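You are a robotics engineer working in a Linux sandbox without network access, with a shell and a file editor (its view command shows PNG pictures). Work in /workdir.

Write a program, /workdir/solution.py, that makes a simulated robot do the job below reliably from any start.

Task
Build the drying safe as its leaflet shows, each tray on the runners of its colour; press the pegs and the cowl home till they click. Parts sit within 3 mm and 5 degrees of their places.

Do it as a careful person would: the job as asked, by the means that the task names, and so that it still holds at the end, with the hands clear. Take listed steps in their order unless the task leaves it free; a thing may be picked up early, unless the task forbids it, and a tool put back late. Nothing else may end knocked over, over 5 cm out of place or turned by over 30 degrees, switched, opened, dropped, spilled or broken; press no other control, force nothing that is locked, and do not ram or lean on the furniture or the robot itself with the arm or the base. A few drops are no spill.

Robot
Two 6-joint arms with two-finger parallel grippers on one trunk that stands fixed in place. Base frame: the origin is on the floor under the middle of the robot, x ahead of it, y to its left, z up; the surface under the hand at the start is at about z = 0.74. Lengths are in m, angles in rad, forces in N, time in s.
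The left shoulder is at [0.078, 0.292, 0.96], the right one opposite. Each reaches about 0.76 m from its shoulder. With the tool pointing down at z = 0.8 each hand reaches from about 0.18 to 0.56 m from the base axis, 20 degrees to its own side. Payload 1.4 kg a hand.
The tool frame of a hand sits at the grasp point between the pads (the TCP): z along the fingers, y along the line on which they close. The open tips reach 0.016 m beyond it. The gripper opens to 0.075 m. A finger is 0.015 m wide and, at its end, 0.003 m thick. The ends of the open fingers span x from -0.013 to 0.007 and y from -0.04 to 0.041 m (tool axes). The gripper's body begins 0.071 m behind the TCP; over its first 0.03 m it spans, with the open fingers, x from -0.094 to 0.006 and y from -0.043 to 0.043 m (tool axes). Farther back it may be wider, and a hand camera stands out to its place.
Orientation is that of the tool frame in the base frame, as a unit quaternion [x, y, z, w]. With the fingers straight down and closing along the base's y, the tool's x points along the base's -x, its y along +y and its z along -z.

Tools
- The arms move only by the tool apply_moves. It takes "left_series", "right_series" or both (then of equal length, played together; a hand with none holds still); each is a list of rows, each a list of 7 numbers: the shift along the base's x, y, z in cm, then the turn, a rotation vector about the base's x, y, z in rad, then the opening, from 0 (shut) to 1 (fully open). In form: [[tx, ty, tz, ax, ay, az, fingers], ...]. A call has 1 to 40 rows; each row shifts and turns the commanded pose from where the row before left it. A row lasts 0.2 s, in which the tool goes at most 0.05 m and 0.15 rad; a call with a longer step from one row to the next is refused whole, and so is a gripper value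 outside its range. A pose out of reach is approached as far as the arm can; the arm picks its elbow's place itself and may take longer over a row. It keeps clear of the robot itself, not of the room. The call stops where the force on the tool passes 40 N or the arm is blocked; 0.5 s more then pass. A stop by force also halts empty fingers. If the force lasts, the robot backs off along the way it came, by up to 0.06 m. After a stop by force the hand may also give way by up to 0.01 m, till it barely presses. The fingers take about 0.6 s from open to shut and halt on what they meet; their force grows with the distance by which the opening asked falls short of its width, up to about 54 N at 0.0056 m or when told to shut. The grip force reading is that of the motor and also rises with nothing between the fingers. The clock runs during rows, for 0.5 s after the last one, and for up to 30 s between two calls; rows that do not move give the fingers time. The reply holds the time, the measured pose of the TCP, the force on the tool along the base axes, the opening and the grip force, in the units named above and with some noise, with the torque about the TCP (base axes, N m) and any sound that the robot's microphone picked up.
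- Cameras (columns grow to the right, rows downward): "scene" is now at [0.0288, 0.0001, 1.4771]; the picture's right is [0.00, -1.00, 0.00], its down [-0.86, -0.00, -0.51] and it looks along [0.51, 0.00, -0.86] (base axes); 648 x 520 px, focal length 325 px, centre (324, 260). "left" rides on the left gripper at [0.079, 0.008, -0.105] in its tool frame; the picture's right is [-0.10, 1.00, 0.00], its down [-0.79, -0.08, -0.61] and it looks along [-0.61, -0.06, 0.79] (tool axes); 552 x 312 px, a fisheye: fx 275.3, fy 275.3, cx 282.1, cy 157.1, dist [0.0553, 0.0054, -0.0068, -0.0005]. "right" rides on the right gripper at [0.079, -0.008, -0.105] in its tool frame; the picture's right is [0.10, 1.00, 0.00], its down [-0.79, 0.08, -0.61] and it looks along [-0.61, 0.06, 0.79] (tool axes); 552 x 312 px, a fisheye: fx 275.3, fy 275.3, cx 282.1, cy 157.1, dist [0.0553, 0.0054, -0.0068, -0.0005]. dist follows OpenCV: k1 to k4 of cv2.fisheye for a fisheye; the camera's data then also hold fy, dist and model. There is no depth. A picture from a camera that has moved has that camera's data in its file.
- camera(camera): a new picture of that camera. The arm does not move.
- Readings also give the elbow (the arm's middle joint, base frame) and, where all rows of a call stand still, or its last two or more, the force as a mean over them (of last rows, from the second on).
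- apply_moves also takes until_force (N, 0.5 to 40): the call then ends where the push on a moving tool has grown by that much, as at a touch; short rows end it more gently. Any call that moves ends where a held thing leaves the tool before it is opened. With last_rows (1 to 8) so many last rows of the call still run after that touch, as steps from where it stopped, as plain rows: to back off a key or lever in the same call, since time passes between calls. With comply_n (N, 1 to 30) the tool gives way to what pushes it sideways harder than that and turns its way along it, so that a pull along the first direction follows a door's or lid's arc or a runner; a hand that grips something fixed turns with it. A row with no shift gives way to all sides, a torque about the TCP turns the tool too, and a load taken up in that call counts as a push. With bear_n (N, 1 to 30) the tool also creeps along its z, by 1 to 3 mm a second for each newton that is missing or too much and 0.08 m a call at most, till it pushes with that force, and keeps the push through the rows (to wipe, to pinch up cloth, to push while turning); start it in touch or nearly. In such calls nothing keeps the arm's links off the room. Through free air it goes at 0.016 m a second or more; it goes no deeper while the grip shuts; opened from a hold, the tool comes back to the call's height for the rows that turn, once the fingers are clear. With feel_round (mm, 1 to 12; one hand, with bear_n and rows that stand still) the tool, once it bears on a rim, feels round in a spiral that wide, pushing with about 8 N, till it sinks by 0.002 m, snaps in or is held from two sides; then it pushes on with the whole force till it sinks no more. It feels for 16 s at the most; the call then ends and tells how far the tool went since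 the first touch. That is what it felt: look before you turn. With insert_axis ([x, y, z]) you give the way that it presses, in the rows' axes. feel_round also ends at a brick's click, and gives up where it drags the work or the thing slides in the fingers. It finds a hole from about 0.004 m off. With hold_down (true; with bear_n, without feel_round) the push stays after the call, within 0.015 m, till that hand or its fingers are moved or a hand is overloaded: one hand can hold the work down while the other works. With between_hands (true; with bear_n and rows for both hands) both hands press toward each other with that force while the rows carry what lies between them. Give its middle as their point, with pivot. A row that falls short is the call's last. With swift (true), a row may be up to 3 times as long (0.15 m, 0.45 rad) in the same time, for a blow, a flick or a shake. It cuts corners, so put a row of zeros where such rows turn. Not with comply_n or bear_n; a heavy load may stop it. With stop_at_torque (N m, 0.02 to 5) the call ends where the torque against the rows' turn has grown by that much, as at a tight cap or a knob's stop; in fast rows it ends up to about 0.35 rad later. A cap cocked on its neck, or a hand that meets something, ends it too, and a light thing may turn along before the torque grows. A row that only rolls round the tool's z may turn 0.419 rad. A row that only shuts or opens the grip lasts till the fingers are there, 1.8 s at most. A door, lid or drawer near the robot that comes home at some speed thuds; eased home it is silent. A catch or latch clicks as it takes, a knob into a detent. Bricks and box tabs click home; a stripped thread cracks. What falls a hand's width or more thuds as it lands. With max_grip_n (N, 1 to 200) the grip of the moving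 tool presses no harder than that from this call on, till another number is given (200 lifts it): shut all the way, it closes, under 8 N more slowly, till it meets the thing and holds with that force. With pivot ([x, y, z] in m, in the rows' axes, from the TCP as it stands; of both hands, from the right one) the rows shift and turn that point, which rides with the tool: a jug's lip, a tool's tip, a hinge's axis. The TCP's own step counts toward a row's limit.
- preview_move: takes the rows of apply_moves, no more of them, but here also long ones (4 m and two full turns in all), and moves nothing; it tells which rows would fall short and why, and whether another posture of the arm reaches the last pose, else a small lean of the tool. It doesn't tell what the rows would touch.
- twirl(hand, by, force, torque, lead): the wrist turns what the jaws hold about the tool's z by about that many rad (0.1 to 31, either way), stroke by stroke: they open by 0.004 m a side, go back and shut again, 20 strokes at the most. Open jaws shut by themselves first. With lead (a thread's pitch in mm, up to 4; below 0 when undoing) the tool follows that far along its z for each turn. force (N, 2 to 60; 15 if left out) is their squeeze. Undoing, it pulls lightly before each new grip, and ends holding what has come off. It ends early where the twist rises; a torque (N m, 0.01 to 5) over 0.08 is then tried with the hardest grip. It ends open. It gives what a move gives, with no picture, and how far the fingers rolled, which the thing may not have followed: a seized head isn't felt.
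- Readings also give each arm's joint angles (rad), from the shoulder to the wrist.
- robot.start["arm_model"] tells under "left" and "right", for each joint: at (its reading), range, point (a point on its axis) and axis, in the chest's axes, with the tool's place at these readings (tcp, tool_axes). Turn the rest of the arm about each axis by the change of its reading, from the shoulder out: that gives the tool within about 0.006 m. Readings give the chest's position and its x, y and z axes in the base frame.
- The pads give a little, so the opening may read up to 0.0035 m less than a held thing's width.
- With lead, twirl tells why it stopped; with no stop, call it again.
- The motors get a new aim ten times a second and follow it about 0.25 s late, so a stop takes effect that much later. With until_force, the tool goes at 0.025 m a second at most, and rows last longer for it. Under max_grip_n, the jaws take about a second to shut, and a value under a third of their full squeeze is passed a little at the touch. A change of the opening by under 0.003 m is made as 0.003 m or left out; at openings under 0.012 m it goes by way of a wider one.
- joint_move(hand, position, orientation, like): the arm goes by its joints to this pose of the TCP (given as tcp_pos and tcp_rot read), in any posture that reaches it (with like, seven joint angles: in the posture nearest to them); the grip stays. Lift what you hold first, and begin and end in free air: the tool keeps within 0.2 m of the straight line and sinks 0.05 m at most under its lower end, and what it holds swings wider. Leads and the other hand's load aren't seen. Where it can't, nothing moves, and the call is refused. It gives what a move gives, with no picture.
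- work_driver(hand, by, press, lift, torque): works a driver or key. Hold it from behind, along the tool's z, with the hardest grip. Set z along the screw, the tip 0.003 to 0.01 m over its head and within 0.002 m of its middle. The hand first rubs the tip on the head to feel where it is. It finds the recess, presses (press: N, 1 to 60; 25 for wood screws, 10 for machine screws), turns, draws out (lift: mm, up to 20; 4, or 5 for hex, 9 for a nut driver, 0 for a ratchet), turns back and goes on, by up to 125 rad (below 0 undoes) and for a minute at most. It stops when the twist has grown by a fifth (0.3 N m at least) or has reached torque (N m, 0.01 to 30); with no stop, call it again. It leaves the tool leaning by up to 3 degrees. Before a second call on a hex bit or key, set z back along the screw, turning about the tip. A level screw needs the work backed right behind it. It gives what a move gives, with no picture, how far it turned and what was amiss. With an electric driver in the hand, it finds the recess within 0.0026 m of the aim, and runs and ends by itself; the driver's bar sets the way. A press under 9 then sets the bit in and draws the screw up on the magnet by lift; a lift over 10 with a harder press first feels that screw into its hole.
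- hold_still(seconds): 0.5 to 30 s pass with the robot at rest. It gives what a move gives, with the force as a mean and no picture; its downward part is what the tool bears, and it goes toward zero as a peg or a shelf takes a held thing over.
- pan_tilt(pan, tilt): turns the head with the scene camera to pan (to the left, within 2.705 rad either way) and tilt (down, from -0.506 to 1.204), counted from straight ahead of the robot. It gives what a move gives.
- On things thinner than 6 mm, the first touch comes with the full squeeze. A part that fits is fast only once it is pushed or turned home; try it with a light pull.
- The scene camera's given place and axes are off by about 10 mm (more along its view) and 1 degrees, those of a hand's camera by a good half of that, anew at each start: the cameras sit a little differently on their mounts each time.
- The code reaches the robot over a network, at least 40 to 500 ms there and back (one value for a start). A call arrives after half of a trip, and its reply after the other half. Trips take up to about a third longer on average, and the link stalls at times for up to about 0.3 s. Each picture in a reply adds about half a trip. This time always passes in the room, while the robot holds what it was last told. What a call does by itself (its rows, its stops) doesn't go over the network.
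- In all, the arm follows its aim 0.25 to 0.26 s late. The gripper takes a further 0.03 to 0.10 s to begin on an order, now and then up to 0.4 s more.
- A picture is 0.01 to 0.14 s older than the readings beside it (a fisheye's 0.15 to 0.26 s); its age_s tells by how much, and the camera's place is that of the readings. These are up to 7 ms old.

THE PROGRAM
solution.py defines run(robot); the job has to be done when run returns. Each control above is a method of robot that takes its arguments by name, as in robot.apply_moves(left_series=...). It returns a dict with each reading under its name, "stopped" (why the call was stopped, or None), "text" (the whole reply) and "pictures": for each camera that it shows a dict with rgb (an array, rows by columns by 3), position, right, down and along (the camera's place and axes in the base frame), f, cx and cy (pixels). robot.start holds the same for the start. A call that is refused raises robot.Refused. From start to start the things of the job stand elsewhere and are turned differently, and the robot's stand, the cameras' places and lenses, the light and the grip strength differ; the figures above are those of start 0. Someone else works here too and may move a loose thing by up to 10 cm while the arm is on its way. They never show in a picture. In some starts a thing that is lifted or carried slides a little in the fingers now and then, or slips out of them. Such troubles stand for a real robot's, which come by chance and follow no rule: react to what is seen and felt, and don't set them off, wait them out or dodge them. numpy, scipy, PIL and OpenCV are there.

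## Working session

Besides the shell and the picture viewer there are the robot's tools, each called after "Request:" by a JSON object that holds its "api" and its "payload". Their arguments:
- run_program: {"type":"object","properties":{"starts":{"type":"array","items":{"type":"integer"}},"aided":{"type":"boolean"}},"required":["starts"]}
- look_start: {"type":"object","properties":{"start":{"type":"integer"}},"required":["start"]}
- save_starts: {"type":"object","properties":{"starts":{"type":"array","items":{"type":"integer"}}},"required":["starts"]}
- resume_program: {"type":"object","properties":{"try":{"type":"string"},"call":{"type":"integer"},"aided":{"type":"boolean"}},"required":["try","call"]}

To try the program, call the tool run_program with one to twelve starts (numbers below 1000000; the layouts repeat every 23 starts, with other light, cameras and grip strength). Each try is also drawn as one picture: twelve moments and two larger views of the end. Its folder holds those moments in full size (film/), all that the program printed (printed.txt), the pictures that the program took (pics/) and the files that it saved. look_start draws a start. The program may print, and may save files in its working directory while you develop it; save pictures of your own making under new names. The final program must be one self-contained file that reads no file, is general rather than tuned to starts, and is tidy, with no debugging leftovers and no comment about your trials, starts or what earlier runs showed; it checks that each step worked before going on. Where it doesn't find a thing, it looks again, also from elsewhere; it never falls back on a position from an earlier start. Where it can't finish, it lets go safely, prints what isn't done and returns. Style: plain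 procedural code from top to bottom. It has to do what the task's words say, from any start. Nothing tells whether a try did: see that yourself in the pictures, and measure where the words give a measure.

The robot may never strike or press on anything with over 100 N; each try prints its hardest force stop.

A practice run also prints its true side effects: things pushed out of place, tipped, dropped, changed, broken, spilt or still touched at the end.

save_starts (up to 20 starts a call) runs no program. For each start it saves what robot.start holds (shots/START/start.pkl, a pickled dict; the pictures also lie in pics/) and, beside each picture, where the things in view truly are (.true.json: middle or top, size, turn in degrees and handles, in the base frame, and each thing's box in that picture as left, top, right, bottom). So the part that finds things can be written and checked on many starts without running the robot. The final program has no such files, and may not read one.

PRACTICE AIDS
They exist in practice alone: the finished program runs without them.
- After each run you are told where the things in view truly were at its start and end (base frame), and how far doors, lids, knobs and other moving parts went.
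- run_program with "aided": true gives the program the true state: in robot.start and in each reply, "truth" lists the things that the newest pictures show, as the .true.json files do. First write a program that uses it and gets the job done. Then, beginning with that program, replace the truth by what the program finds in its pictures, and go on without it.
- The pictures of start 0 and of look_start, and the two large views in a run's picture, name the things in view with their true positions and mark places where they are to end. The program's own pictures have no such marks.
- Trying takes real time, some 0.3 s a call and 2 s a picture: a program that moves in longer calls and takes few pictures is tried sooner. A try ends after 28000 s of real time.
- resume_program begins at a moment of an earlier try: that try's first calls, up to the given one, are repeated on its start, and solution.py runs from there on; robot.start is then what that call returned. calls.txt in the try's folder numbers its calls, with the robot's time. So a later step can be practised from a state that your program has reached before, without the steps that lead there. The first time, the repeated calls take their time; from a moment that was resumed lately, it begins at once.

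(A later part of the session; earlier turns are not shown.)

```bash
cd /workdir && wc -l src/*.py && ls dev
```

```text
  117 src/a_geometry.py
  211 src/c_edges.py
  117 src/d_parts.py
  106 src/e_belief.py
  349 src/f_arm.py
  271 src/g_seeing.py
  487 src/h_job.py
 1658 total
ba.py
base0.py
base1.py
build.py
crop.py
ed.py
faults.py
hooks.py
kin.py
lg.sh
models.py
mont.py
ov.py
sm.py
t1.py
t10.py
t11.py
t12.py
t13.py
t14.py
t15.py
t16.py
t17.py
t18.py
t2.py
t20.py
t21.py
t22.py
t3.py
t4.py
t5.py
t6.py
t7.py
t8.py
t9.py
util.py
x1.py
x2.py
x3.py
zoom.py
```

```bash
cd /workdir && cat src/h_job.py
```

```text
# ---------------------------------------------------------------- picking parts up and setting them down
#
# A part's errand names its site (what it is to be fitted to), its seat there, and where it was taken from.

# For each kind of part: the TCP's places on it (mm), the hand's yaws and pitches (degrees), all in order of preference,
# the width that the fingers meet and the width to which they open (mm).
GRIPS = {
    "tray": {"points": [(-8, 0, 25), (8, 0, 25), (-25, 0, 25), (22, 0, 25)], "yaws": [0], "pitches": [32, 40, 25, 48, 56, 15],
             "width": 12, "open": 28},
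    "screen": {"points": [(-8, 0, 96), (0, 0, 96), (-20, 0, 96)], "yaws": [0], "pitches": [35, 43, 51, 60, 70, 75, 79, 83],
               "width": 6, "open": 22},
    "roof": {"points": [(-7, 0, 27.5)], "yaws": [15, 30, 0, 45, -15], "pitches": [30, 38, 22, 46, 12], "width": 36, "open": 62},
    "peg": {"points": [(-9, 0, 38.5)], "yaws": [0, 20, -20, 40, -40], "pitches": [42, 48, 35, 55], "width": 16, "open": 34},
    "cowl": {"points": [(-6, 0, 25)], "yaws": [0, 20, -20, 40, -40], "pitches": [42, 48, 35, 52, 60], "width": 42, "open": 64},
}
SYMMETRY = {"tray": 180, "screen": 180, "roof": 90, "peg": 0, "cowl": 0}


def other(hand):
    return "left" if hand == "right" else "right"


def site_of(world, name):
    return world["errands"][name]["site"]


def on_site(world, name):
    return relative(world, name, site_of(world, name))[0]


def tool_for(world, name, local):
    """Where the tool has to be for the part in it to have this pose on its site."""
    return pose_of(world, site_of(world, name)) @ local @ inv(world["values"][name])


def observe(world, name, cameras):
    """Measures a part and its site in the same pictures. Tells whether the part showed."""
    seen = False
    for camera in cameras:
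        view = snap(world, camera)
        if site_of(world, name):
            see(world, view, site_of(world, name), least=0.35)
        seen |= see(world, view, name, least=0.35)
    return seen


def plan_grip(world, hand, name, places):
    """The tool's pose in a part's axes with which a hand can take the part and bring it to these places, and the turn
    that a round part then has there. None if there is no such pose."""
    kind = kind_of(name)
    grips, T = GRIPS[kind], pose_of(world, name)
    if holder_of(world, name) == "frame" or kind == "roof":
        wish = yaw_of(places[0])
    else:
        wish = bearing(world, hand, T[:3, 3]) * DEG
    rebase(world, name, chain(linked(world, name), fixed(world, inv(T) @ facing(T, wish, SYMMETRY[kind]))))
    options = sorted((i + j + 1.5 * k, pitch, yaw, point) for i, pitch in enumerate(grips["pitches"])
                     for j, yaw in enumerate(grips["yaws"]) for k, point in enumerate(grips["points"]))
    least, plan = np.inf, None
    for cost, pitch, yaw, point in options:
        if cost >= least:
            break
        grip = flat(0, 0, 0, yaw * DEG) @ tool_pose(np.array(point) * MM, 0, pitch)
        spin = flat(0, 0, 0, 0 if SYMMETRY[kind] else (0.6 * bearing(world, hand, places[0][:3, 3]) - yaw) * DEG - yaw_of(places[0]))
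        take = pose_of(world, name) @ grip
        cost += 12 * max(strain(world, hand, T) for T in [take, raised(take, 0.05), *(place @ spin @ grip for place in places)])
        if cost < least:
            room = clearance(world, hand, take, grips["open"] * MM, [name, holder_of(world, name)])
            cost += max(0, 6 - room / MM)
            if cost < least and room > -2 * MM:
                least, plan = cost, (grip, spin)
    return plan


def holds(world, hand, name):
    width = GRIPS[kind_of(name)]["width"] * MM
    return max(width - 7 * MM, width / 2) < world["arms"][hand]["opening"] < width + 2.5 * MM


def is_placed(world, name):
    """Whether a part has been let go in the safe."""
    return holder_of(world, name) in ("frame", "roof")


def sight(world, hand, name):
    """Measures a part that waits to be picked up, together with its holder."""
    if is_placed(world, name):
        return observe(world, name, [hand])
    return see_again(world, snap(world, hand), holder_of(world, name) or name)


def take(world, hand, name, grip):
    """Closes in on a part, looking before every step, and grips it. Tells whether the hand then has it."""
    park(world, other(hand))
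    set_grip(world, hand, GRIPS[kind_of(name)]["open"] * MM)
    target = pose_of(world, name) @ grip
    if not travel(world, hand, raised(target, 0.045)):
        return False
    for height, allowed in ((0.022, 0.02), (0, 0.004), (None, 0.003)):
        if not sight(world, hand, name):
            break
        planned, target = target, pose_of(world, name) @ grip
        off = gap(planned, target)
        if norm(off[:3]) + 0.04 * norm(off[3:]) > allowed:
            break
        if not arrive(world, hand, raised(target, height or 0), 2.5 * MM if height else 1.3 * MM):
            break
        if height is None and grasp(world, hand, name):
            return True
    rise(world, hand, 0.036)
    return False


def grasp(world, hand, name):
    """Shuts the fingers on a part and lifts it, unless it is in the safe."""
    kind, placed = kind_of(name), is_placed(world, name)
    set_grip(world, hand, 0)
    if not holds(world, hand, name):
        set_grip(world, hand, GRIPS[kind]["open"] * MM)
        return False
    held = inv(pose_of(world, hand)) @ pose_of(world, name)
    held = shifted(held, (0, -carry(held, (0, 0, GRIPS[kind]["points"][0][2] * MM))[1], 0))
    to_part = adjoint(inv(held))
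    if not placed:
        world["errands"][name]["origin"] = holder_of(world, name), world["values"][name]
    put(world, name, hand, held, to_part @ spread([1.2, 0.5, 1.2], [1, 1.5, 1]) @ to_part.T)
    loosen(world, hand + " wander", WANDER)
    if not placed:
        rise(world, hand, 0.036, 0.008, free=False)
    if holds(world, hand, name):
        see(world, snap(world, hand), name, least=0.3)
    return True


def rest(world, name, holder, seat, looseness=1):
    """Notes that a part has been left at about this seat; a tray may be off along its runners, any other part upward."""
    cov = spread([3, 1, 0.3], [0.2, 0.2, 0.8]) if kind_of(name) == "tray" else spread([1, 1, 4], 0.8)
    put(world, name, holder, seat, looseness * cov)


def let_go(world, hand, name, seat):
    """Opens the fingers a little and takes them up and away from a part that now rests on its site."""
    set_grip(world, hand, (GRIPS[kind_of(name)]["width"] + 7) * MM)
    rest(world, name, site_of(world, name), seat)
    rise(world, hand, 0.036)


def set_down(world, hand, name, holder, place):
    """Lowers a held part till it touches down in its holder or on the bench, and lets go."""
    errand = world["errands"][name]
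    site, errand["site"] = errand["site"], holder
    if travel(world, hand, tool_for(world, name, raised(place, 0.036))):
        align(world, hand, name, raised(place, 0.03), [hand])
    else:
        errand["site"], T = None, pose_of(world, name)
        place = flat(*T[:2, 3], BENCH, yaw_of(T))
    line(world, hand, [tool_for(world, name, raised(place, -0.002))], 0.005, free=False, until_force=8)
    let_go(world, hand, name, place)
    errand["site"] = site


def move_aside(world, hand, name):
    """Moves a part from a place where no grip suits its fitting to a free one within easy reach."""
    T, points = pose_of(world, name), shape_of(world, name)["points"][::3]
    places = [flat(x, HANDS[hand] * y, BENCH) for x in np.arange(0.39, 0.54, 0.02) for y in np.arange(0.05, 0.38, 0.02)]
    for place in sorted(places, key=lambda place: norm(place[:2, 3] - T[:2, 3])):
        if distance_to_things(world, carry(place, points), [name, *HANDS]) > 0.015:
            plan = plan_grip(world, hand, name, [place])
            if plan and take(world, hand, name, plan[0]) and holds(world, hand, name):
                set_down(world, hand, name, None, place @ plan[1])
            return


def pick(world, name, entry):
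    """Picks a part up in a grip with which it can be brought by way of its entry to its seat."""
    errand = world["errands"][name]
    for _ in range(5):
        if not is_placed(world, name) and not find(world, holder_of(world, name) or name):
            return False
        site, near = pose_of(world, errand["site"]), hand_for(world, name)
        seat = errand["seat"]
        for hand in (near, other(near)):
            plan = plan_grip(world, hand, name, [site @ seat, site @ raised(seat, 0.02), site @ seat @ entry])
            if plan:
                if take(world, hand, name, plan[0]):
                    errand["seat"] = seat @ plan[1]
                break
        else:
            if holder_of(world, name) is None:
                move_aside(world, near, name)
        if holder_of(world, name) in HANDS:
            return True
    return False


def lose(world, hand, name):
    """Notes where a part that has slipped out will have fallen: back into its holder, into the safe or onto the bench."""
    errand, T = world["errands"][name], pose_of(world, name)
    set_grip(world, hand, GRIPS[kind_of(name)]["open"] * MM)
    put(world, name, None, flat(*T[:2, 3], BENCH, yaw_of(T)), SPOTTED)
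    world["fallen"].add(name)
    for holder, place in (errand["origin"], (errand["site"], errand["seat"])):
        off = (inv(pose_of(world, holder) @ place) @ T)[:2, 3]
        if holder and (np.abs(off) < (0.05 if kind_of(name) == "tray" else 0.005, 0.005)).all():
            rest(world, name, holder, place @ flat(*off * (kind_of(name) == "tray"), 0))
    rise(world, hand, 0.036)


# ---------------------------------------------------------------- fitting parts

# For each kind of part: points on it (mm), each with how near to its aim it has to be along the part's x, y and z.
GAUGES = {
    "tray": [((58, 54, 0), (3, 0.6, 1.5)), ((58, -54, 0), (3, 0.6, 1.5)), ((-58, 0, 0), (3, 1.2, 3))],
    "screen": [((59, 0, 0), (0.7, 0.35, 2.5)), ((-59, 0, 0), (0.7, 0.35, 2.5)), ((0, 0, 99), (1.5, 1.5, 3))],
    "roof": [((-67, 67, 0), (0.8, 0.8, 2.5)), ((67, -67, 0), (0.8, 0.8, 2.5)), ((67, 67, 0), (1.2, 1.2, 2.5))],
    "peg": [((0, 0, 0), (0.6, 0.6, 2)), ((0, 0, 36), (1.2, 1.2, 2))],
    "cowl": [((0, 0, 0), (0.4, 0.4, 2)), ((0, 0, 30), (0.9, 0.9, 2))],
}
# For each kind of part that goes in from above: how deep (m), and from how far to its side the other hand looks on (degrees).
DEPTHS = {"screen": (POST_TOP - BASE_TOP) * MM, "roof": 0.0105, "peg": PEG_SHAFT * MM, "cowl": 0.0102}
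WATCH_ANGLES = {"tray": 30, "screen": 45, "roof": 65, "peg": 68, "cowl": 65}
HOVER = 0.018
# A tray's pose in the axes of its seat as it enters the runners, nose down a little.
TRAY_ENTRY = pose((-79 * MM, 0, 4.1 * MM), turn((0, 2.5 * DEG, 0))) @ flat(-58 * MM, 0, 0)
# Shifts of the aim (mm) for the tries at lowering a part in.
DITHER = [(0, 0), (0, 0), (0.4, 0.4), (-0.4, -0.4), (0.4, -0.4), (-0.4, 0.4)]
# The kinds of part that are pressed home; the forces (N) of the tries at it, each with the aim's step in a row (m).
PRESSED = ("peg", "cowl")
PRESSES = [(12, 0.03), (16, 0.03), (20, 0.03), (24, 0.035), (27, 0.035), (33, 0.09), (38, 0.12), (44, 0.14), (50, 0.14)]


def misfit(world, name, local):
    """How far a part is from a pose on its site, as a multiple of what is allowed."""
    off = inv(local) @ on_site(world, name)
    return max((np.abs(carry(off, np.array(point) * MM) - np.array(point) * MM) / MM / allowed).max()
               for point, allowed in GAUGES[kind_of(name)])


def align(world, hand, name, local, cameras):
    """Brings a held part to a pose on its site by looking and correcting in turn."""
    for _ in range(4):
        for _ in range(3):
            if misfit(world, name, local) < 0.9 or not holds(world, hand, name):
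                break
            line(world, hand, [tool_for(world, name, local)], 0.008)
        if not holds(world, hand, name):
            return False
        seen = observe(world, name, cameras)
        if seen and misfit(world, name, local) < 1.2:
            return True
    return seen and misfit(world, name, local) < 4


def advance(world, hand, name, local, stride):
    """Moves a held part straight to a pose on its site. Returns by how much it stayed behind."""
    if not holds(world, hand, name):
        return np.inf
    way = unit(local[:3, 3] - on_site(world, name)[:3, 3])
    line(world, hand, [tool_for(world, name, local)], stride, free=False)
    return (local[:3, 3] - on_site(world, name)[:3, 3]) @ way if holds(world, hand, name) else np.inf


def slide_in(world, hand, name):
    """Slides a held tray from the front along its runners up to their stops."""
    seat = world["errands"][name]["seat"]
    entry = seat @ TRAY_ENTRY
    before = shifted(entry, (-0.02, 0, 0.004))
    if not draw_out(world, hand, name) or not travel(world, hand, tool_for(world, name, raised(before, 0.02))):
        return False
    if not observe(world, name, [hand]) or not line(world, hand, [tool_for(world, name, before)]):
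        return False
    if not observe(world, name, [hand]) or not align(world, hand, name, entry, [hand]):
        return False
    for x, stride in ((0.012, 0.004), (0.035, 0.006)):
        if advance(world, hand, name, shifted(entry, (x, 0, 0)), stride) > stride:
            return False
    for x in (-0.06, -0.015, -0.004):
        observe(world, name, [hand])
        if advance(world, hand, name, shifted(seat, (x, 0, 1.5 * MM)), 0.008) > 0.008:
            return False
    observe(world, name, [hand])
    return advance(world, hand, name, shifted(seat, (1.5 * MM, 0, 0)), 0.004) < 0.006


def draw_out(world, hand, name):
    """Draws a held tray that is partly in the frame back out of it."""
    seat, now = world["errands"][name]["seat"], on_site(world, name)
    if abs(now[1, 3]) > 0.02 or now[0, 3] < (seat @ TRAY_ENTRY)[0, 3] - 0.012:
        return True
    way = [raised(now, 1.5 * MM), shifted(seat @ TRAY_ENTRY, (-0.02, 0, 0))]
    return line(world, hand, [tool_for(world, name, local) for local in way], 0.008, free=False)


def look_on(world, hand, name, local, attempt):
    """Has a free hand's camera look at a part near a pose on its site, from another side at each attempt."""
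    set_grip(world, hand, FULL_OPENING)
    point = (pose_of(world, site_of(world, name)) @ local)[:3, 3]
    for aside in np.roll((0, -30, 25), -attempt):
        if watch(world, hand, point, -HANDS[hand] * (WATCH_ANGLES[kind_of(name)] + aside), 0.25, 22) and observe(world, name, [hand]):
            return True
    return False


def lower_in(world, hand, name, attempt):
    """Lowers a held part gently past the rim above its seat while the other hand's camera looks on; where it lands on
    the rim, it is lifted and lined up anew."""
    rim, cameras = raised(world["errands"][name]["seat"], DEPTHS[kind_of(name)]), [other(hand), hand]
    park(world, other(hand))
    if not travel(world, hand, tool_for(world, name, raised(rim, HOVER))) or not holds(world, hand, name):
        return False
    if not look_on(world, other(hand), name, rim, attempt):
        return False
    observe(world, name, [hand])
    for x, y in DITHER:
        aim = rim @ flat(x * MM, y * MM, 0)
        if align(world, hand, name, raised(aim, 0.004), cameras):
            if advance(world, hand, name, raised(aim, -0.006), 0.002) > 0.002:
                advance(world, hand, name, raised(aim, -0.009), 0.002)
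            if observe(world, name, cameras) and (inv(rim) @ on_site(world, name))[2, 3] < -0.0035:
                return holds(world, hand, name)
        if not holds(world, hand, name):
            break
    return False


def drop_in(world, hand, name):
    """Takes a held screen down its grooves or the roof down its dowels."""
    seat = world["errands"][name]["seat"]
    line(world, other(hand), [pose_of(world, other(hand)) @ pose((0, 0, -0.06))], 0.03)
    if kind_of(name) == "roof":
        return advance(world, hand, name, raised(seat, -0.002), 0.002) < 0.006
    # With the hand nearly level the fingers would meet a dowel, so the screen slides the last bit by itself.
    last = 0.022 if pose_of(world, hand)[2, 2] > -np.cos(55 * DEG) else 0.003
    return all(advance(world, hand, name, raised(seat, height), 0.008) < 0.008 for height in (0.05, last))


def press_home(world, hand, name):
    """Presses a held peg or the cowl straight down, harder each time, till it clicks."""
    park(world, other(hand))
    advance(world, hand, name, world["errands"][name]["seat"], 0.004)
    for force, stride in PRESSES:
        if world["clicked"] or not holds(world, hand, name):
            break
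        push(world, hand, carry(pose_of(world, name), (0, 0, 0.02)), force, stride)
    return world["clicked"]


def insert(world, hand, name, attempt):
    """Brings a held part to its seat. Tells whether it got there."""
    world["clicked"] = False
    if kind_of(name) == "tray":
        return slide_in(world, hand, name)
    if not lower_in(world, hand, name, attempt):
        return False
    return press_home(world, hand, name) if kind_of(name) in PRESSED else drop_in(world, hand, name)


def is_seated(world, hand, name):
    """Checks a part that has been let go in the safe. A pressed one must have clicked; any other must be seen on its
    seat, and before the answer is no, it is looked at again from elsewhere."""
    kind, site, seat = kind_of(name), site_of(world, name), world["errands"][name]["seat"]
    if kind in PRESSED:
        return world["clicked"]
    left_at = world["values"][name]
    for attempt, looseness in enumerate((1, 1, 6)):
        rest(world, name, site, left_at, looseness)
        if attempt == 0:
            seen = observe(world, name, [hand if kind == "tray" else other(hand)])
        else:
            park(world, hand)
            seen = look_on(world, other(hand), name, raised(seat, 0.07 if kind == "screen" else 0.02), attempt)
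        link = relative(world, name, site)
        off, unsure = gap(seat, link[0]), np.sqrt(np.diag(doubt(world, link))[:3].max())
        if seen and norm(off[:3]) < 2.6 * MM and norm(off[3:]) < 3 * DEG and unsure < 2 * MM:
            return True
    return False


def install(world, name, site, seat):
    """Picks a part up, fits it and checks it; begins anew where it slips out, will not go in or sits amiss."""
    errand = world["errands"][name] = {"site": site, "seat": seat}
    entry = TRAY_ENTRY if kind_of(name) == "tray" else flat(0, 0, DEPTHS[kind_of(name)] + HOVER)
    for attempt in range(6):
        if holder_of(world, name) not in HANDS and not pick(world, name, entry):
            return False
        hand = holder_of(world, name)
        if holds(world, hand, name) and insert(world, hand, name, attempt):
            let_go(world, hand, name, errand["seat"])
        elif not holds(world, hand, name):
            lose(world, hand, name)
        if is_placed(world, name) and is_seated(world, hand, name):
            return True
    return False


# ---------------------------------------------------------------- the job

# The places to fill, in the leaflet's order: what each part is fitted to, its seat there (mm) and its turn (degrees).
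PLACES = {
    "root tray": ("frame", (0.6, 0, RUNNERS[0]), 0),
    "leaf tray": ("frame", (0.6, 0, RUNNERS[1]), 0),
    "flower tray": ("frame", (0.6, 0, RUNNERS[2]), 0),
    "left screen": ("frame", (0, GROOVE, BASE_TOP), 0),
    "right screen": ("frame", (0, -GROOVE, BASE_TOP), 0),
    "back screen": ("frame", (GROOVE, 0, BASE_TOP), 90),
    "front screen": ("frame", (-GROOVE, 0, BASE_TOP), 90),
    "roof": ("frame", (0, 0, POST_TOP), 0),
    "back peg": ("roof", (CORNER, CORNER, ROOF_TOP - PEG_SHAFT), 0),
    "front peg": ("roof", (-CORNER, -CORNER, ROOF_TOP - PEG_SHAFT), 0),
    "cowl": ("roof", (0, 0, COLLAR_TOP), 0),
}


def set_up(robot):
    """Everything that the program knows, to begin with."""
    world = {"robot": robot, "slots": {}, "values": {}, "cov": np.zeros((0, 0)), "arms": {}, "things": {}, "errands": {},
             "fallen": set(), "clicked": False}
    for hand in HANDS:
        set_up_arm(world, robot.start, hand)
    believe(world, "scene", pose(), spread([8, 8, 15], 0.8))
    take_reply(world, robot.pan_tilt(pan=0.0, tilt=0.98))
    return world


def survey(world):
    """Finds the frame, notes where the parts lie, and calibrates both arms and their cameras on the frame."""
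    for view in overviews(world):
        places = spot(world, view, "frame")
        if places and places[0][0] > 0.55:
            break
    else:
        return False
    put(world, "frame", None, places[0][1], SPOTTED)
    see(world, view, "frame", least=0.3)
    for name in ("roof", "flower tray", "leaf tray", "root tray", "stand", "block", "cowl"):
        for score, T in spot(world, view, name)[:1]:
            if score > 0.5:
                enter(world, name, T)
    for hand in HANDS:
        point, good = carry(pose_of(world, "frame"), (0, 0, 0.05)), 0
        calibrate_mount(world, hand)
        for yaw, distance, slope in ((25, 0.33, 40), (0, 0.27, 25), (55, 0.27, 30), (15, 0.28, 45), (40, 0.36, 25)):
            if good < 3 and watch(world, hand, point, -HANDS[hand] * yaw, distance, slope):
                calibrate_mount(world, hand)
                good += see(world, snap(world, hand), "frame")
        park(world, hand)
        if good == 0:
            return False
    return True


def fill(world, place):
    """Chooses the part for a place and installs it there."""
    site, position, yaw = PLACES[place]
    name, holder = place, {"screen": "stand", "peg": "block"}.get(kind_of(place))
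    if holder and holder not in world["things"] and not find(world, holder):
        return False
    if holder == "stand":
        # The back screen is taken with the hand nearly level, so its neighbours in the stand go first.
        row = sorted(children(world, "stand"), key=lambda screen: -pose_of(world, screen)[1, 3])
        name = row[1 if place == "right screen" else 0]
    elif holder == "block":
        name = min(children(world, "block"), key=lambda peg: pose_of(world, peg)[0, 3])
    return install(world, name, site, flat(*np.array(position) * MM, yaw * DEG))


def clear_hands(world):
    """Puts back what a hand still holds and takes both hands out of the way."""
    for hand in HANDS:
        for name in children(world, hand):
            park(world, other(hand))
            if kind_of(name) == "tray":
                draw_out(world, hand, name)
            set_down(world, hand, name, *world["errands"][name]["origin"])
    for hand in [*HANDS, *HANDS]:
        park(world, hand)


def run(robot):
    world, to_do = set_up(robot), list(PLACES)
    if survey(world):
        while to_do and fill(world, to_do[0]):
            to_do.pop(0)
    clear_hands(world)
    print("Not done: " + ", ".join(to_do) if to_do else "The drying safe is built.")
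```

```bash
cd /workdir && cat src/g_seeing.py
```

```text
# ---------------------------------------------------------------- finding and measuring things

SEARCH_AREA = (0.27, 0.76, -0.47, 0.47)
LYING = spread([6, 6, 0], [0, 0, 4])
ASKEW = spread([6, 6, 6], [5, 5, 4])
SPOTTED = spread([10, 10, 0.2], [0.1, 0.1, 5])

# Logarithms of red / green, blue / green and brightness relative to the bench, with their spreads.
COLOURS = {"bench": ((0, 0, -0.1), (0.06, 0.05, 0.6)), "root": ((0.29, -0.19, -0.29), (0.08, 0.08, 0.25)),
           "leaf": ((-0.04, -0.35, -0.05), (0.07, 0.1, 0.3)), "flower": ((0.32, -0.68, 0.1), (0.07, 0.18, 0.35)),
           "red": ((0.71, -0.16, -0.1), (0.14, 0.07, 0.35)), "white": ((0.17, -0.14, 0.7), (0.06, 0.06, 0.25)),
           "pine": ((0.33, -0.38, 0), (0.05, 0.07, 0.3)), "walnut": ((0.26, -0.2, -0.1), (0.07, 0.07, 0.3)),
           "steel": ((0.16, -0.1, 0.15), (0.05, 0.04, 0.35))}


def lattice(xs, ys):
    return np.array([(x, y) for x in xs for y in ys], float)


def border(x, y):
    return np.vstack([lattice(np.linspace(-x, x, 6), (-y, y)), lattice((-x, x), np.linspace(-y, y, 6)[1:-1])])


def pattern(world, name):
    """How a thing looks from above: groups of points (mm) with their height, colour and weight; and its symmetry."""
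    if name.endswith("tray"):
        colour = name.split()[0]
        return [(border(55.5, 51.5), 12, colour, 0.45), (lattice(range(-35, 36, 14), [0]), 22, colour, 0.25),
                (border(72, 68), 6, "bench", 0.3)], 180
    if name == "frame":
        return [(lattice(range(-60, 21, 20), (-25, 0, 25)), 13, "pine", 0.4), (border(100, 100), 0, "bench", 0.3),
                (lattice(range(-45, 46, 15), (-51, 51)), 84, "flower", 0.3)], 180
    if name == "roof":
        return [(np.vstack([border(72, 72), border(45, 45)]), 8, "red", 0.7), (border(90, 90), 4, "red", -0.4),
                (border(90, 90), 4, "bench", 0.3)], 90
    if name == "stand":
        slots = np.array([world["values"][screen][1, 3] / MM for screen in children(world, name)] or STAND_SLOTS)
        top = STAND_FLOOR + SCREEN_HEIGHT - 2
        return [(lattice(range(-54, 55, 18), slots), top, "white", 0.8), (border(80, 100), 0, "bench", 0.3),
                (lattice(range(-54, 55, 27), np.r_[slots - 12, slots + 12]), top, "white", -0.5),
                (lattice((-70, 70), slots), top, "white", -0.2)], 180 if np.allclose(slots, -slots[::-1], atol=5) else 360
    if name == "block":
        return [(lattice((-13, 0, 13), range(-36, 37, 12)), 20, "walnut", 0.55), (border(37, 60), 10, "bench", 0.45)], 180
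    around = np.c_[np.cos(np.arange(12) * 30 * DEG), np.sin(np.arange(12) * 30 * DEG)]
    return [(np.vstack([6 * around[::2], 15 * around]), 22, "steel", 0.55), (36 * around, 15, "bench", 0.45)], 0


def snap(world, camera):
    view = read_picture(world["robot"].camera(camera=camera)["pictures"][camera])
    view["camera"] = camera
    if camera in HANDS:
        view["hidden"] = finger_mask(view, camera, world["values"][camera + " mount"], world["arms"][camera]["opening"])
    return view


def camera_link(world, view):
    if view["camera"] in HANDS:
        return chain(tool_link(world, view["camera"]), linked(world, view["camera"] + " mount"))
    return chain(fixed(world, view["given"]), linked(world, "scene"))


def tones_at(view, camera, xs, ys, z):
    """Log colours that a picture shows on a level grid, and where it shows the grid at all."""
    points = carry(inv(camera), np.stack([*np.meshgrid(xs, ys, indexing="ij"), np.full((len(xs), len(ys)), z)], -1))
    pixels = project(view, points)
    shown = within(view["rgb"], pixels) & (points[..., 2] > 0.02)
    if "hidden" in view:
        shown &= sample(view["hidden"].astype(np.float32), pixels) < 0.5
    r, g, b = np.moveaxis(np.log(sample(view["soft"], pixels) + 6), -1, 0)
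    return np.stack([r - g, b - g, (r + g + b) / 3], -1), shown


def spot(world, view, name, area=SEARCH_AREA):
    """The likeliest places of a thing on the bench by its colours, best first, each with a score up to 1."""
    cell, rim = 3 * MM, 50
    xs, ys = (np.arange(low - rim * cell, high + rim * cell, cell) for low, high in (area[:2], area[2:]))
    camera = camera_link(world, view)[0]
    tones, shown = tones_at(view, camera, xs, ys, BENCH)
    if shown.sum() < 300:
        return []
    blue = (tones[..., 1] - tones[..., 0])[shown]
    bench = np.median(tones[shown][blue >= 0.6 * max(np.percentile(blue, 92), 0)], 0)
    groups, symmetry = pattern(world, name)
    maps = []
    for _, z, colour, weight in groups:
        tones, shown = tones_at(view, camera, xs, ys, BENCH + z * MM)
        mean, width = COLOURS[colour]
        likeness = np.exp(-0.35 * (((tones - bench - mean) / width) ** 2).sum(-1))
        maps.append(weight * np.where(shown, likeness, 0.15).astype(np.float32))
    yaws = np.arange(-symmetry / 2, symmetry / 2, 5) * DEG if symmetry else np.zeros(1)
    nx, ny = len(xs) - 2 * rim, len(ys) - 2 * rim
    scores = np.zeros((len(yaws), nx, ny), np.float32)
    for score, yaw in zip(scores, yaws):
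        for (points, *_), likeness in zip(groups, maps):
            for i, j in np.rint(points @ turn((0, 0, yaw))[:2, :2].T * MM / cell).astype(int) + rim:
                score += likeness[i:i + nx, j:j + ny] / len(points)
    best, places = scores.max(0), []
    grid = np.stack(np.meshgrid(xs[rim:rim + nx], ys[rim:rim + ny], indexing="ij"), -1)
    for other in children(world, None):
        if other != name:
            size = np.abs(bounds(shape_of(world, other))[1][:, :2]).max()
            best[norm(grid - pose_of(world, other)[:2, 3], axis=-1) < size + 0.01] -= 1 if other == "frame" else 0.2
    while len(places) < 3 and best.max() > 0.35:
        i, j = np.unravel_index(best.argmax(), best.shape)
        places.append((float(best[i, j]), flat(*grid[i, j], BENCH, yaws[scores[:, i, j].argmax()])))
        best[norm(grid - grid[i, j], axis=-1) < 0.03] = 0
    return places


def measure(world, view, link, part, slack, others, shown=np.ones(6)):
    """Fits a part near a link to a picture, in the six directions that are marked as shown.
    Returns the step to it, that step's covariance and the fit's quality."""
    cov = (3 * doubt(world, link) + slack + spread(0.4, 0.2)) * np.outer(shown, shown) + spread(0.01, 0.01)
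    found = fit(view, part, link[0], cov, others)
    if found is None:
        return np.zeros(6), np.eye(6), 0.0
    step, noise = gap(link[0], found["pose"]) * shown, inv(found["info"] * np.outer(shown, shown) + 4 * np.eye(6))
    step += noise @ (np.linalg.solve(cov, step) * shown)
    stretch = np.r_[inv(link[0])[:3, 3], 0, 0, 0] * 0.5 * MM / norm(np.ptp(part["points"], axis=0))
    return step, noise * (0.3 + found["count"] / 400) + np.outer(stretch, stretch) + spread(0.08, 0.03), found["quality"]


def slacks_of(world, name):
    """How a thing may have shifted unseen: on the bench, in its holder or between the fingers. A second, wider allowance
    is for one that may have slid far or fallen askew."""
    holder = holder_of(world, name)
    if name == "frame":
        return [np.zeros((6, 6))]
    if holder in HANDS:
        to_part = adjoint(inv(world["values"][name]))
        slide = to_part @ spread([2.5, 0.2, 2.5], [0.4, 3, 0.4]) @ to_part.T
        return [slide, 12 * slide]
    if holder is None:
        return [LYING, ASKEW] if name in world["fallen"] else [LYING]
    return [spread([2, 1, 0.2], [0.1, 0.1, 0.5]) if kind_of(name) == "tray" else spread(1, 0.5)]


def see(world, view, name, least=0.38):
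    """Measures a thing in a picture, if it shows near where it is believed to be."""
    part, riders = shape_of(world, name), children(world, name) if name in ("stand", "block") else []
    for rider in riders:
        part = joined(part, shape_of(world, rider), world["values"][rider][:3, 3])
    to_camera = backward(camera_link(world, view))
    link = chain(to_camera, link_of(world, name))
    others = [(other, to_camera[0] @ place) for other, place in surroundings(world, [name, view["camera"], *riders])]
    others = [(other, T) for other, T in others if norm(np.cross(T[:3, 3], unit(link[0][:3, 3]))) < 0.25]
    edge_on = name.endswith("screen") and abs(unit(inv(link[0])[:3, 3])[1]) < 0.2
    shown = np.array([0, 1, 0, 1, 0, 1] if edge_on else [1, 1, 1, 1, 1, len(part["low"]) > 0])
    slack, *wider = slacks_of(world, name)
    step, noise, quality = measure(world, view, link, part, slack, others, shown)
    if wider and quality < 0.58:
        second = measure(world, view, link, part, wider[0], others, shown)
        if second[2] - 0.08 > quality:
            step, noise, quality, slack = second[0], second[1], second[2] - 0.08, wider[0]
    if quality < least:
        return False
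    if surprise(world, link, step, noise) > 25:
        loosen(world, name, 4 * slack * np.outer(shown, shown))
    if surprise(world, link, step, noise) > 25 and view["camera"] in HANDS:
        loosen(world, view["camera"] + " wander", 3 * WANDER)
    learn(world, link, step, noise)
    return True


def calibrate_mount(world, hand):
    """Learns from the outline of the open fingers how the hand's camera sits."""
    view = snap(world, hand)
    del view["hidden"]
    link = backward(linked(world, hand + " mount"))
    step, noise, quality = measure(world, view, link, finger_shape(hand, world["arms"][hand]["opening"]), 0, ())
    if quality > 0.45:
        learn(world, link, step, noise + spread(0.1, 0.1))
    return quality > 0.45


def watch(world, hand, point, yaw, distance=0.22, slope=35):
    """Brings a hand's camera to look at a point in the direction yaw and down by slope (degrees), or nearly so."""
    options = [(abs(dy) / 15 + abs(ds) / 10 + abs(dd) / 0.03, yaw + dy, slope + ds, distance + dd)
               for dy in (0, 15, -15, 30, -30, 50, -50) for ds in (0, -10, 10, -20) for dd in (0, 0.03, 0.07)]
    for _, way, down, far in sorted(options):
        T = tool_pose((0, 0, 0), way, 66 - down)
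        sight = np.r_[np.cos(down * DEG) * np.array([np.cos(way * DEG), np.sin(way * DEG)]), -np.sin(down * DEG)]
        T = shifted(T, point - far * sight - carry(T, MOUNTS[hand][:3, 3]))
        if down > 5 and strain(world, hand, T) < 0.15 and \
                clearance(world, hand, T, world["arms"][hand]["opening"]) > 0.025 and travel(world, hand, T):
            return True
    return False


def bearing(world, hand, point):
    """The direction from a hand's shoulder to a point, in degrees."""
    way = point - world["arms"][hand]["points"][0]
    return np.arctan2(way[1], way[0]) / DEG


def hand_for(world, name):
    """The hand on whose side of the frame a thing is."""
    return "left" if pose_of(world, name)[1, 3] > pose_of(world, "frame")[1, 3] else "right"


def see_again(world, view, name):
    """Measures a thing on the bench, also if it has been moved within the picture."""
    if see(world, view, name):
        return True
    x, y = pose_of(world, name)[:2, 3]
    before = world["values"][name]
    for _, T in spot(world, view, name, (x - 0.15, x + 0.15, y - 0.15, y + 0.15)):
        put(world, name, None, facing(T, yaw_of(before), pattern(world, name)[1]), SPOTTED)
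        if see(world, view, name, least=0.45):
            return True
    put(world, name, None, before, SPOTTED)
    return False


def facing(T, yaw, symmetry):
    """Of the poses that look like T, the one whose yaw is nearest to this one; symmetry is in degrees, 0 if round."""
    off = (yaw - yaw_of(T) + np.pi) % (2 * np.pi) - np.pi
    return T @ flat(0, 0, 0, np.round(off / (symmetry * DEG)) * symmetry * DEG if symmetry else off)


def inspect(world, name):
    """Looks at a thing on the bench from close by. Tells whether it is there."""
    hand = hand_for(world, name)
    for aside in (0, -25 * HANDS[hand]):
        point = carry(pose_of(world, name), (0, 0, 0.05 if name == "stand" else 0.01))
        if watch(world, hand, point, bearing(world, hand, point) + aside, 0.25 if name == "stand" else 0.21):
            if see_again(world, snap(world, hand), name):
                return True
    return False


def overviews(world):
    """Pictures of the bench: from the head with the hands out of the way, then from the hands."""
    for hand in HANDS:
        park(world, hand)
    yield snap(world, "scene")
    for x in (0.55, 0.38):
        for y in (0.3, 0.1, -0.15, -0.33):
            hand, point = "left" if y > 0 else "right", np.array([x, y, BENCH])
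            if watch(world, hand, point, bearing(world, hand, point), 0.33, 45):
                yield snap(world, hand)
                park(world, hand)


def find(world, name):
    """Makes sure where a thing on the bench is: looks where it was last, then searches the whole bench."""
    if name in world["things"] and inspect(world, name):
        return True
    tried = []
    for view in overviews(world):
        for score, T in spot(world, view, name):
            if score > 0.5 and all(norm(T[:2, 3] - place) > 0.02 for place in tried):
                tried.append(T[:2, 3])
                enter(world, name, T)
                if inspect(world, name):
                    return True
    return False


def enter(world, name, T):
    """Notes a thing that has been spotted on the bench, and what it carries when it is first seen."""
    first = name not in world["things"]
    put(world, name, None, T if first else facing(T, yaw_of(pose_of(world, name)), pattern(world, name)[1]), SPOTTED)
    if first and name == "stand":
        for number, y in enumerate(STAND_SLOTS, 1):
            put(world, f"{number}. screen", name, flat(0, y * MM, STAND_FLOOR * MM), spread([1.5, 0.4, 0.3], [0.6, 0.2, 0.4]))
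    if first and name == "block":
        for number, y in enumerate((-24, 24), 1):
            put(world, f"{number}. peg", name, flat(0, y * MM, 2 * MM), spread(0.4, 0.7))
```

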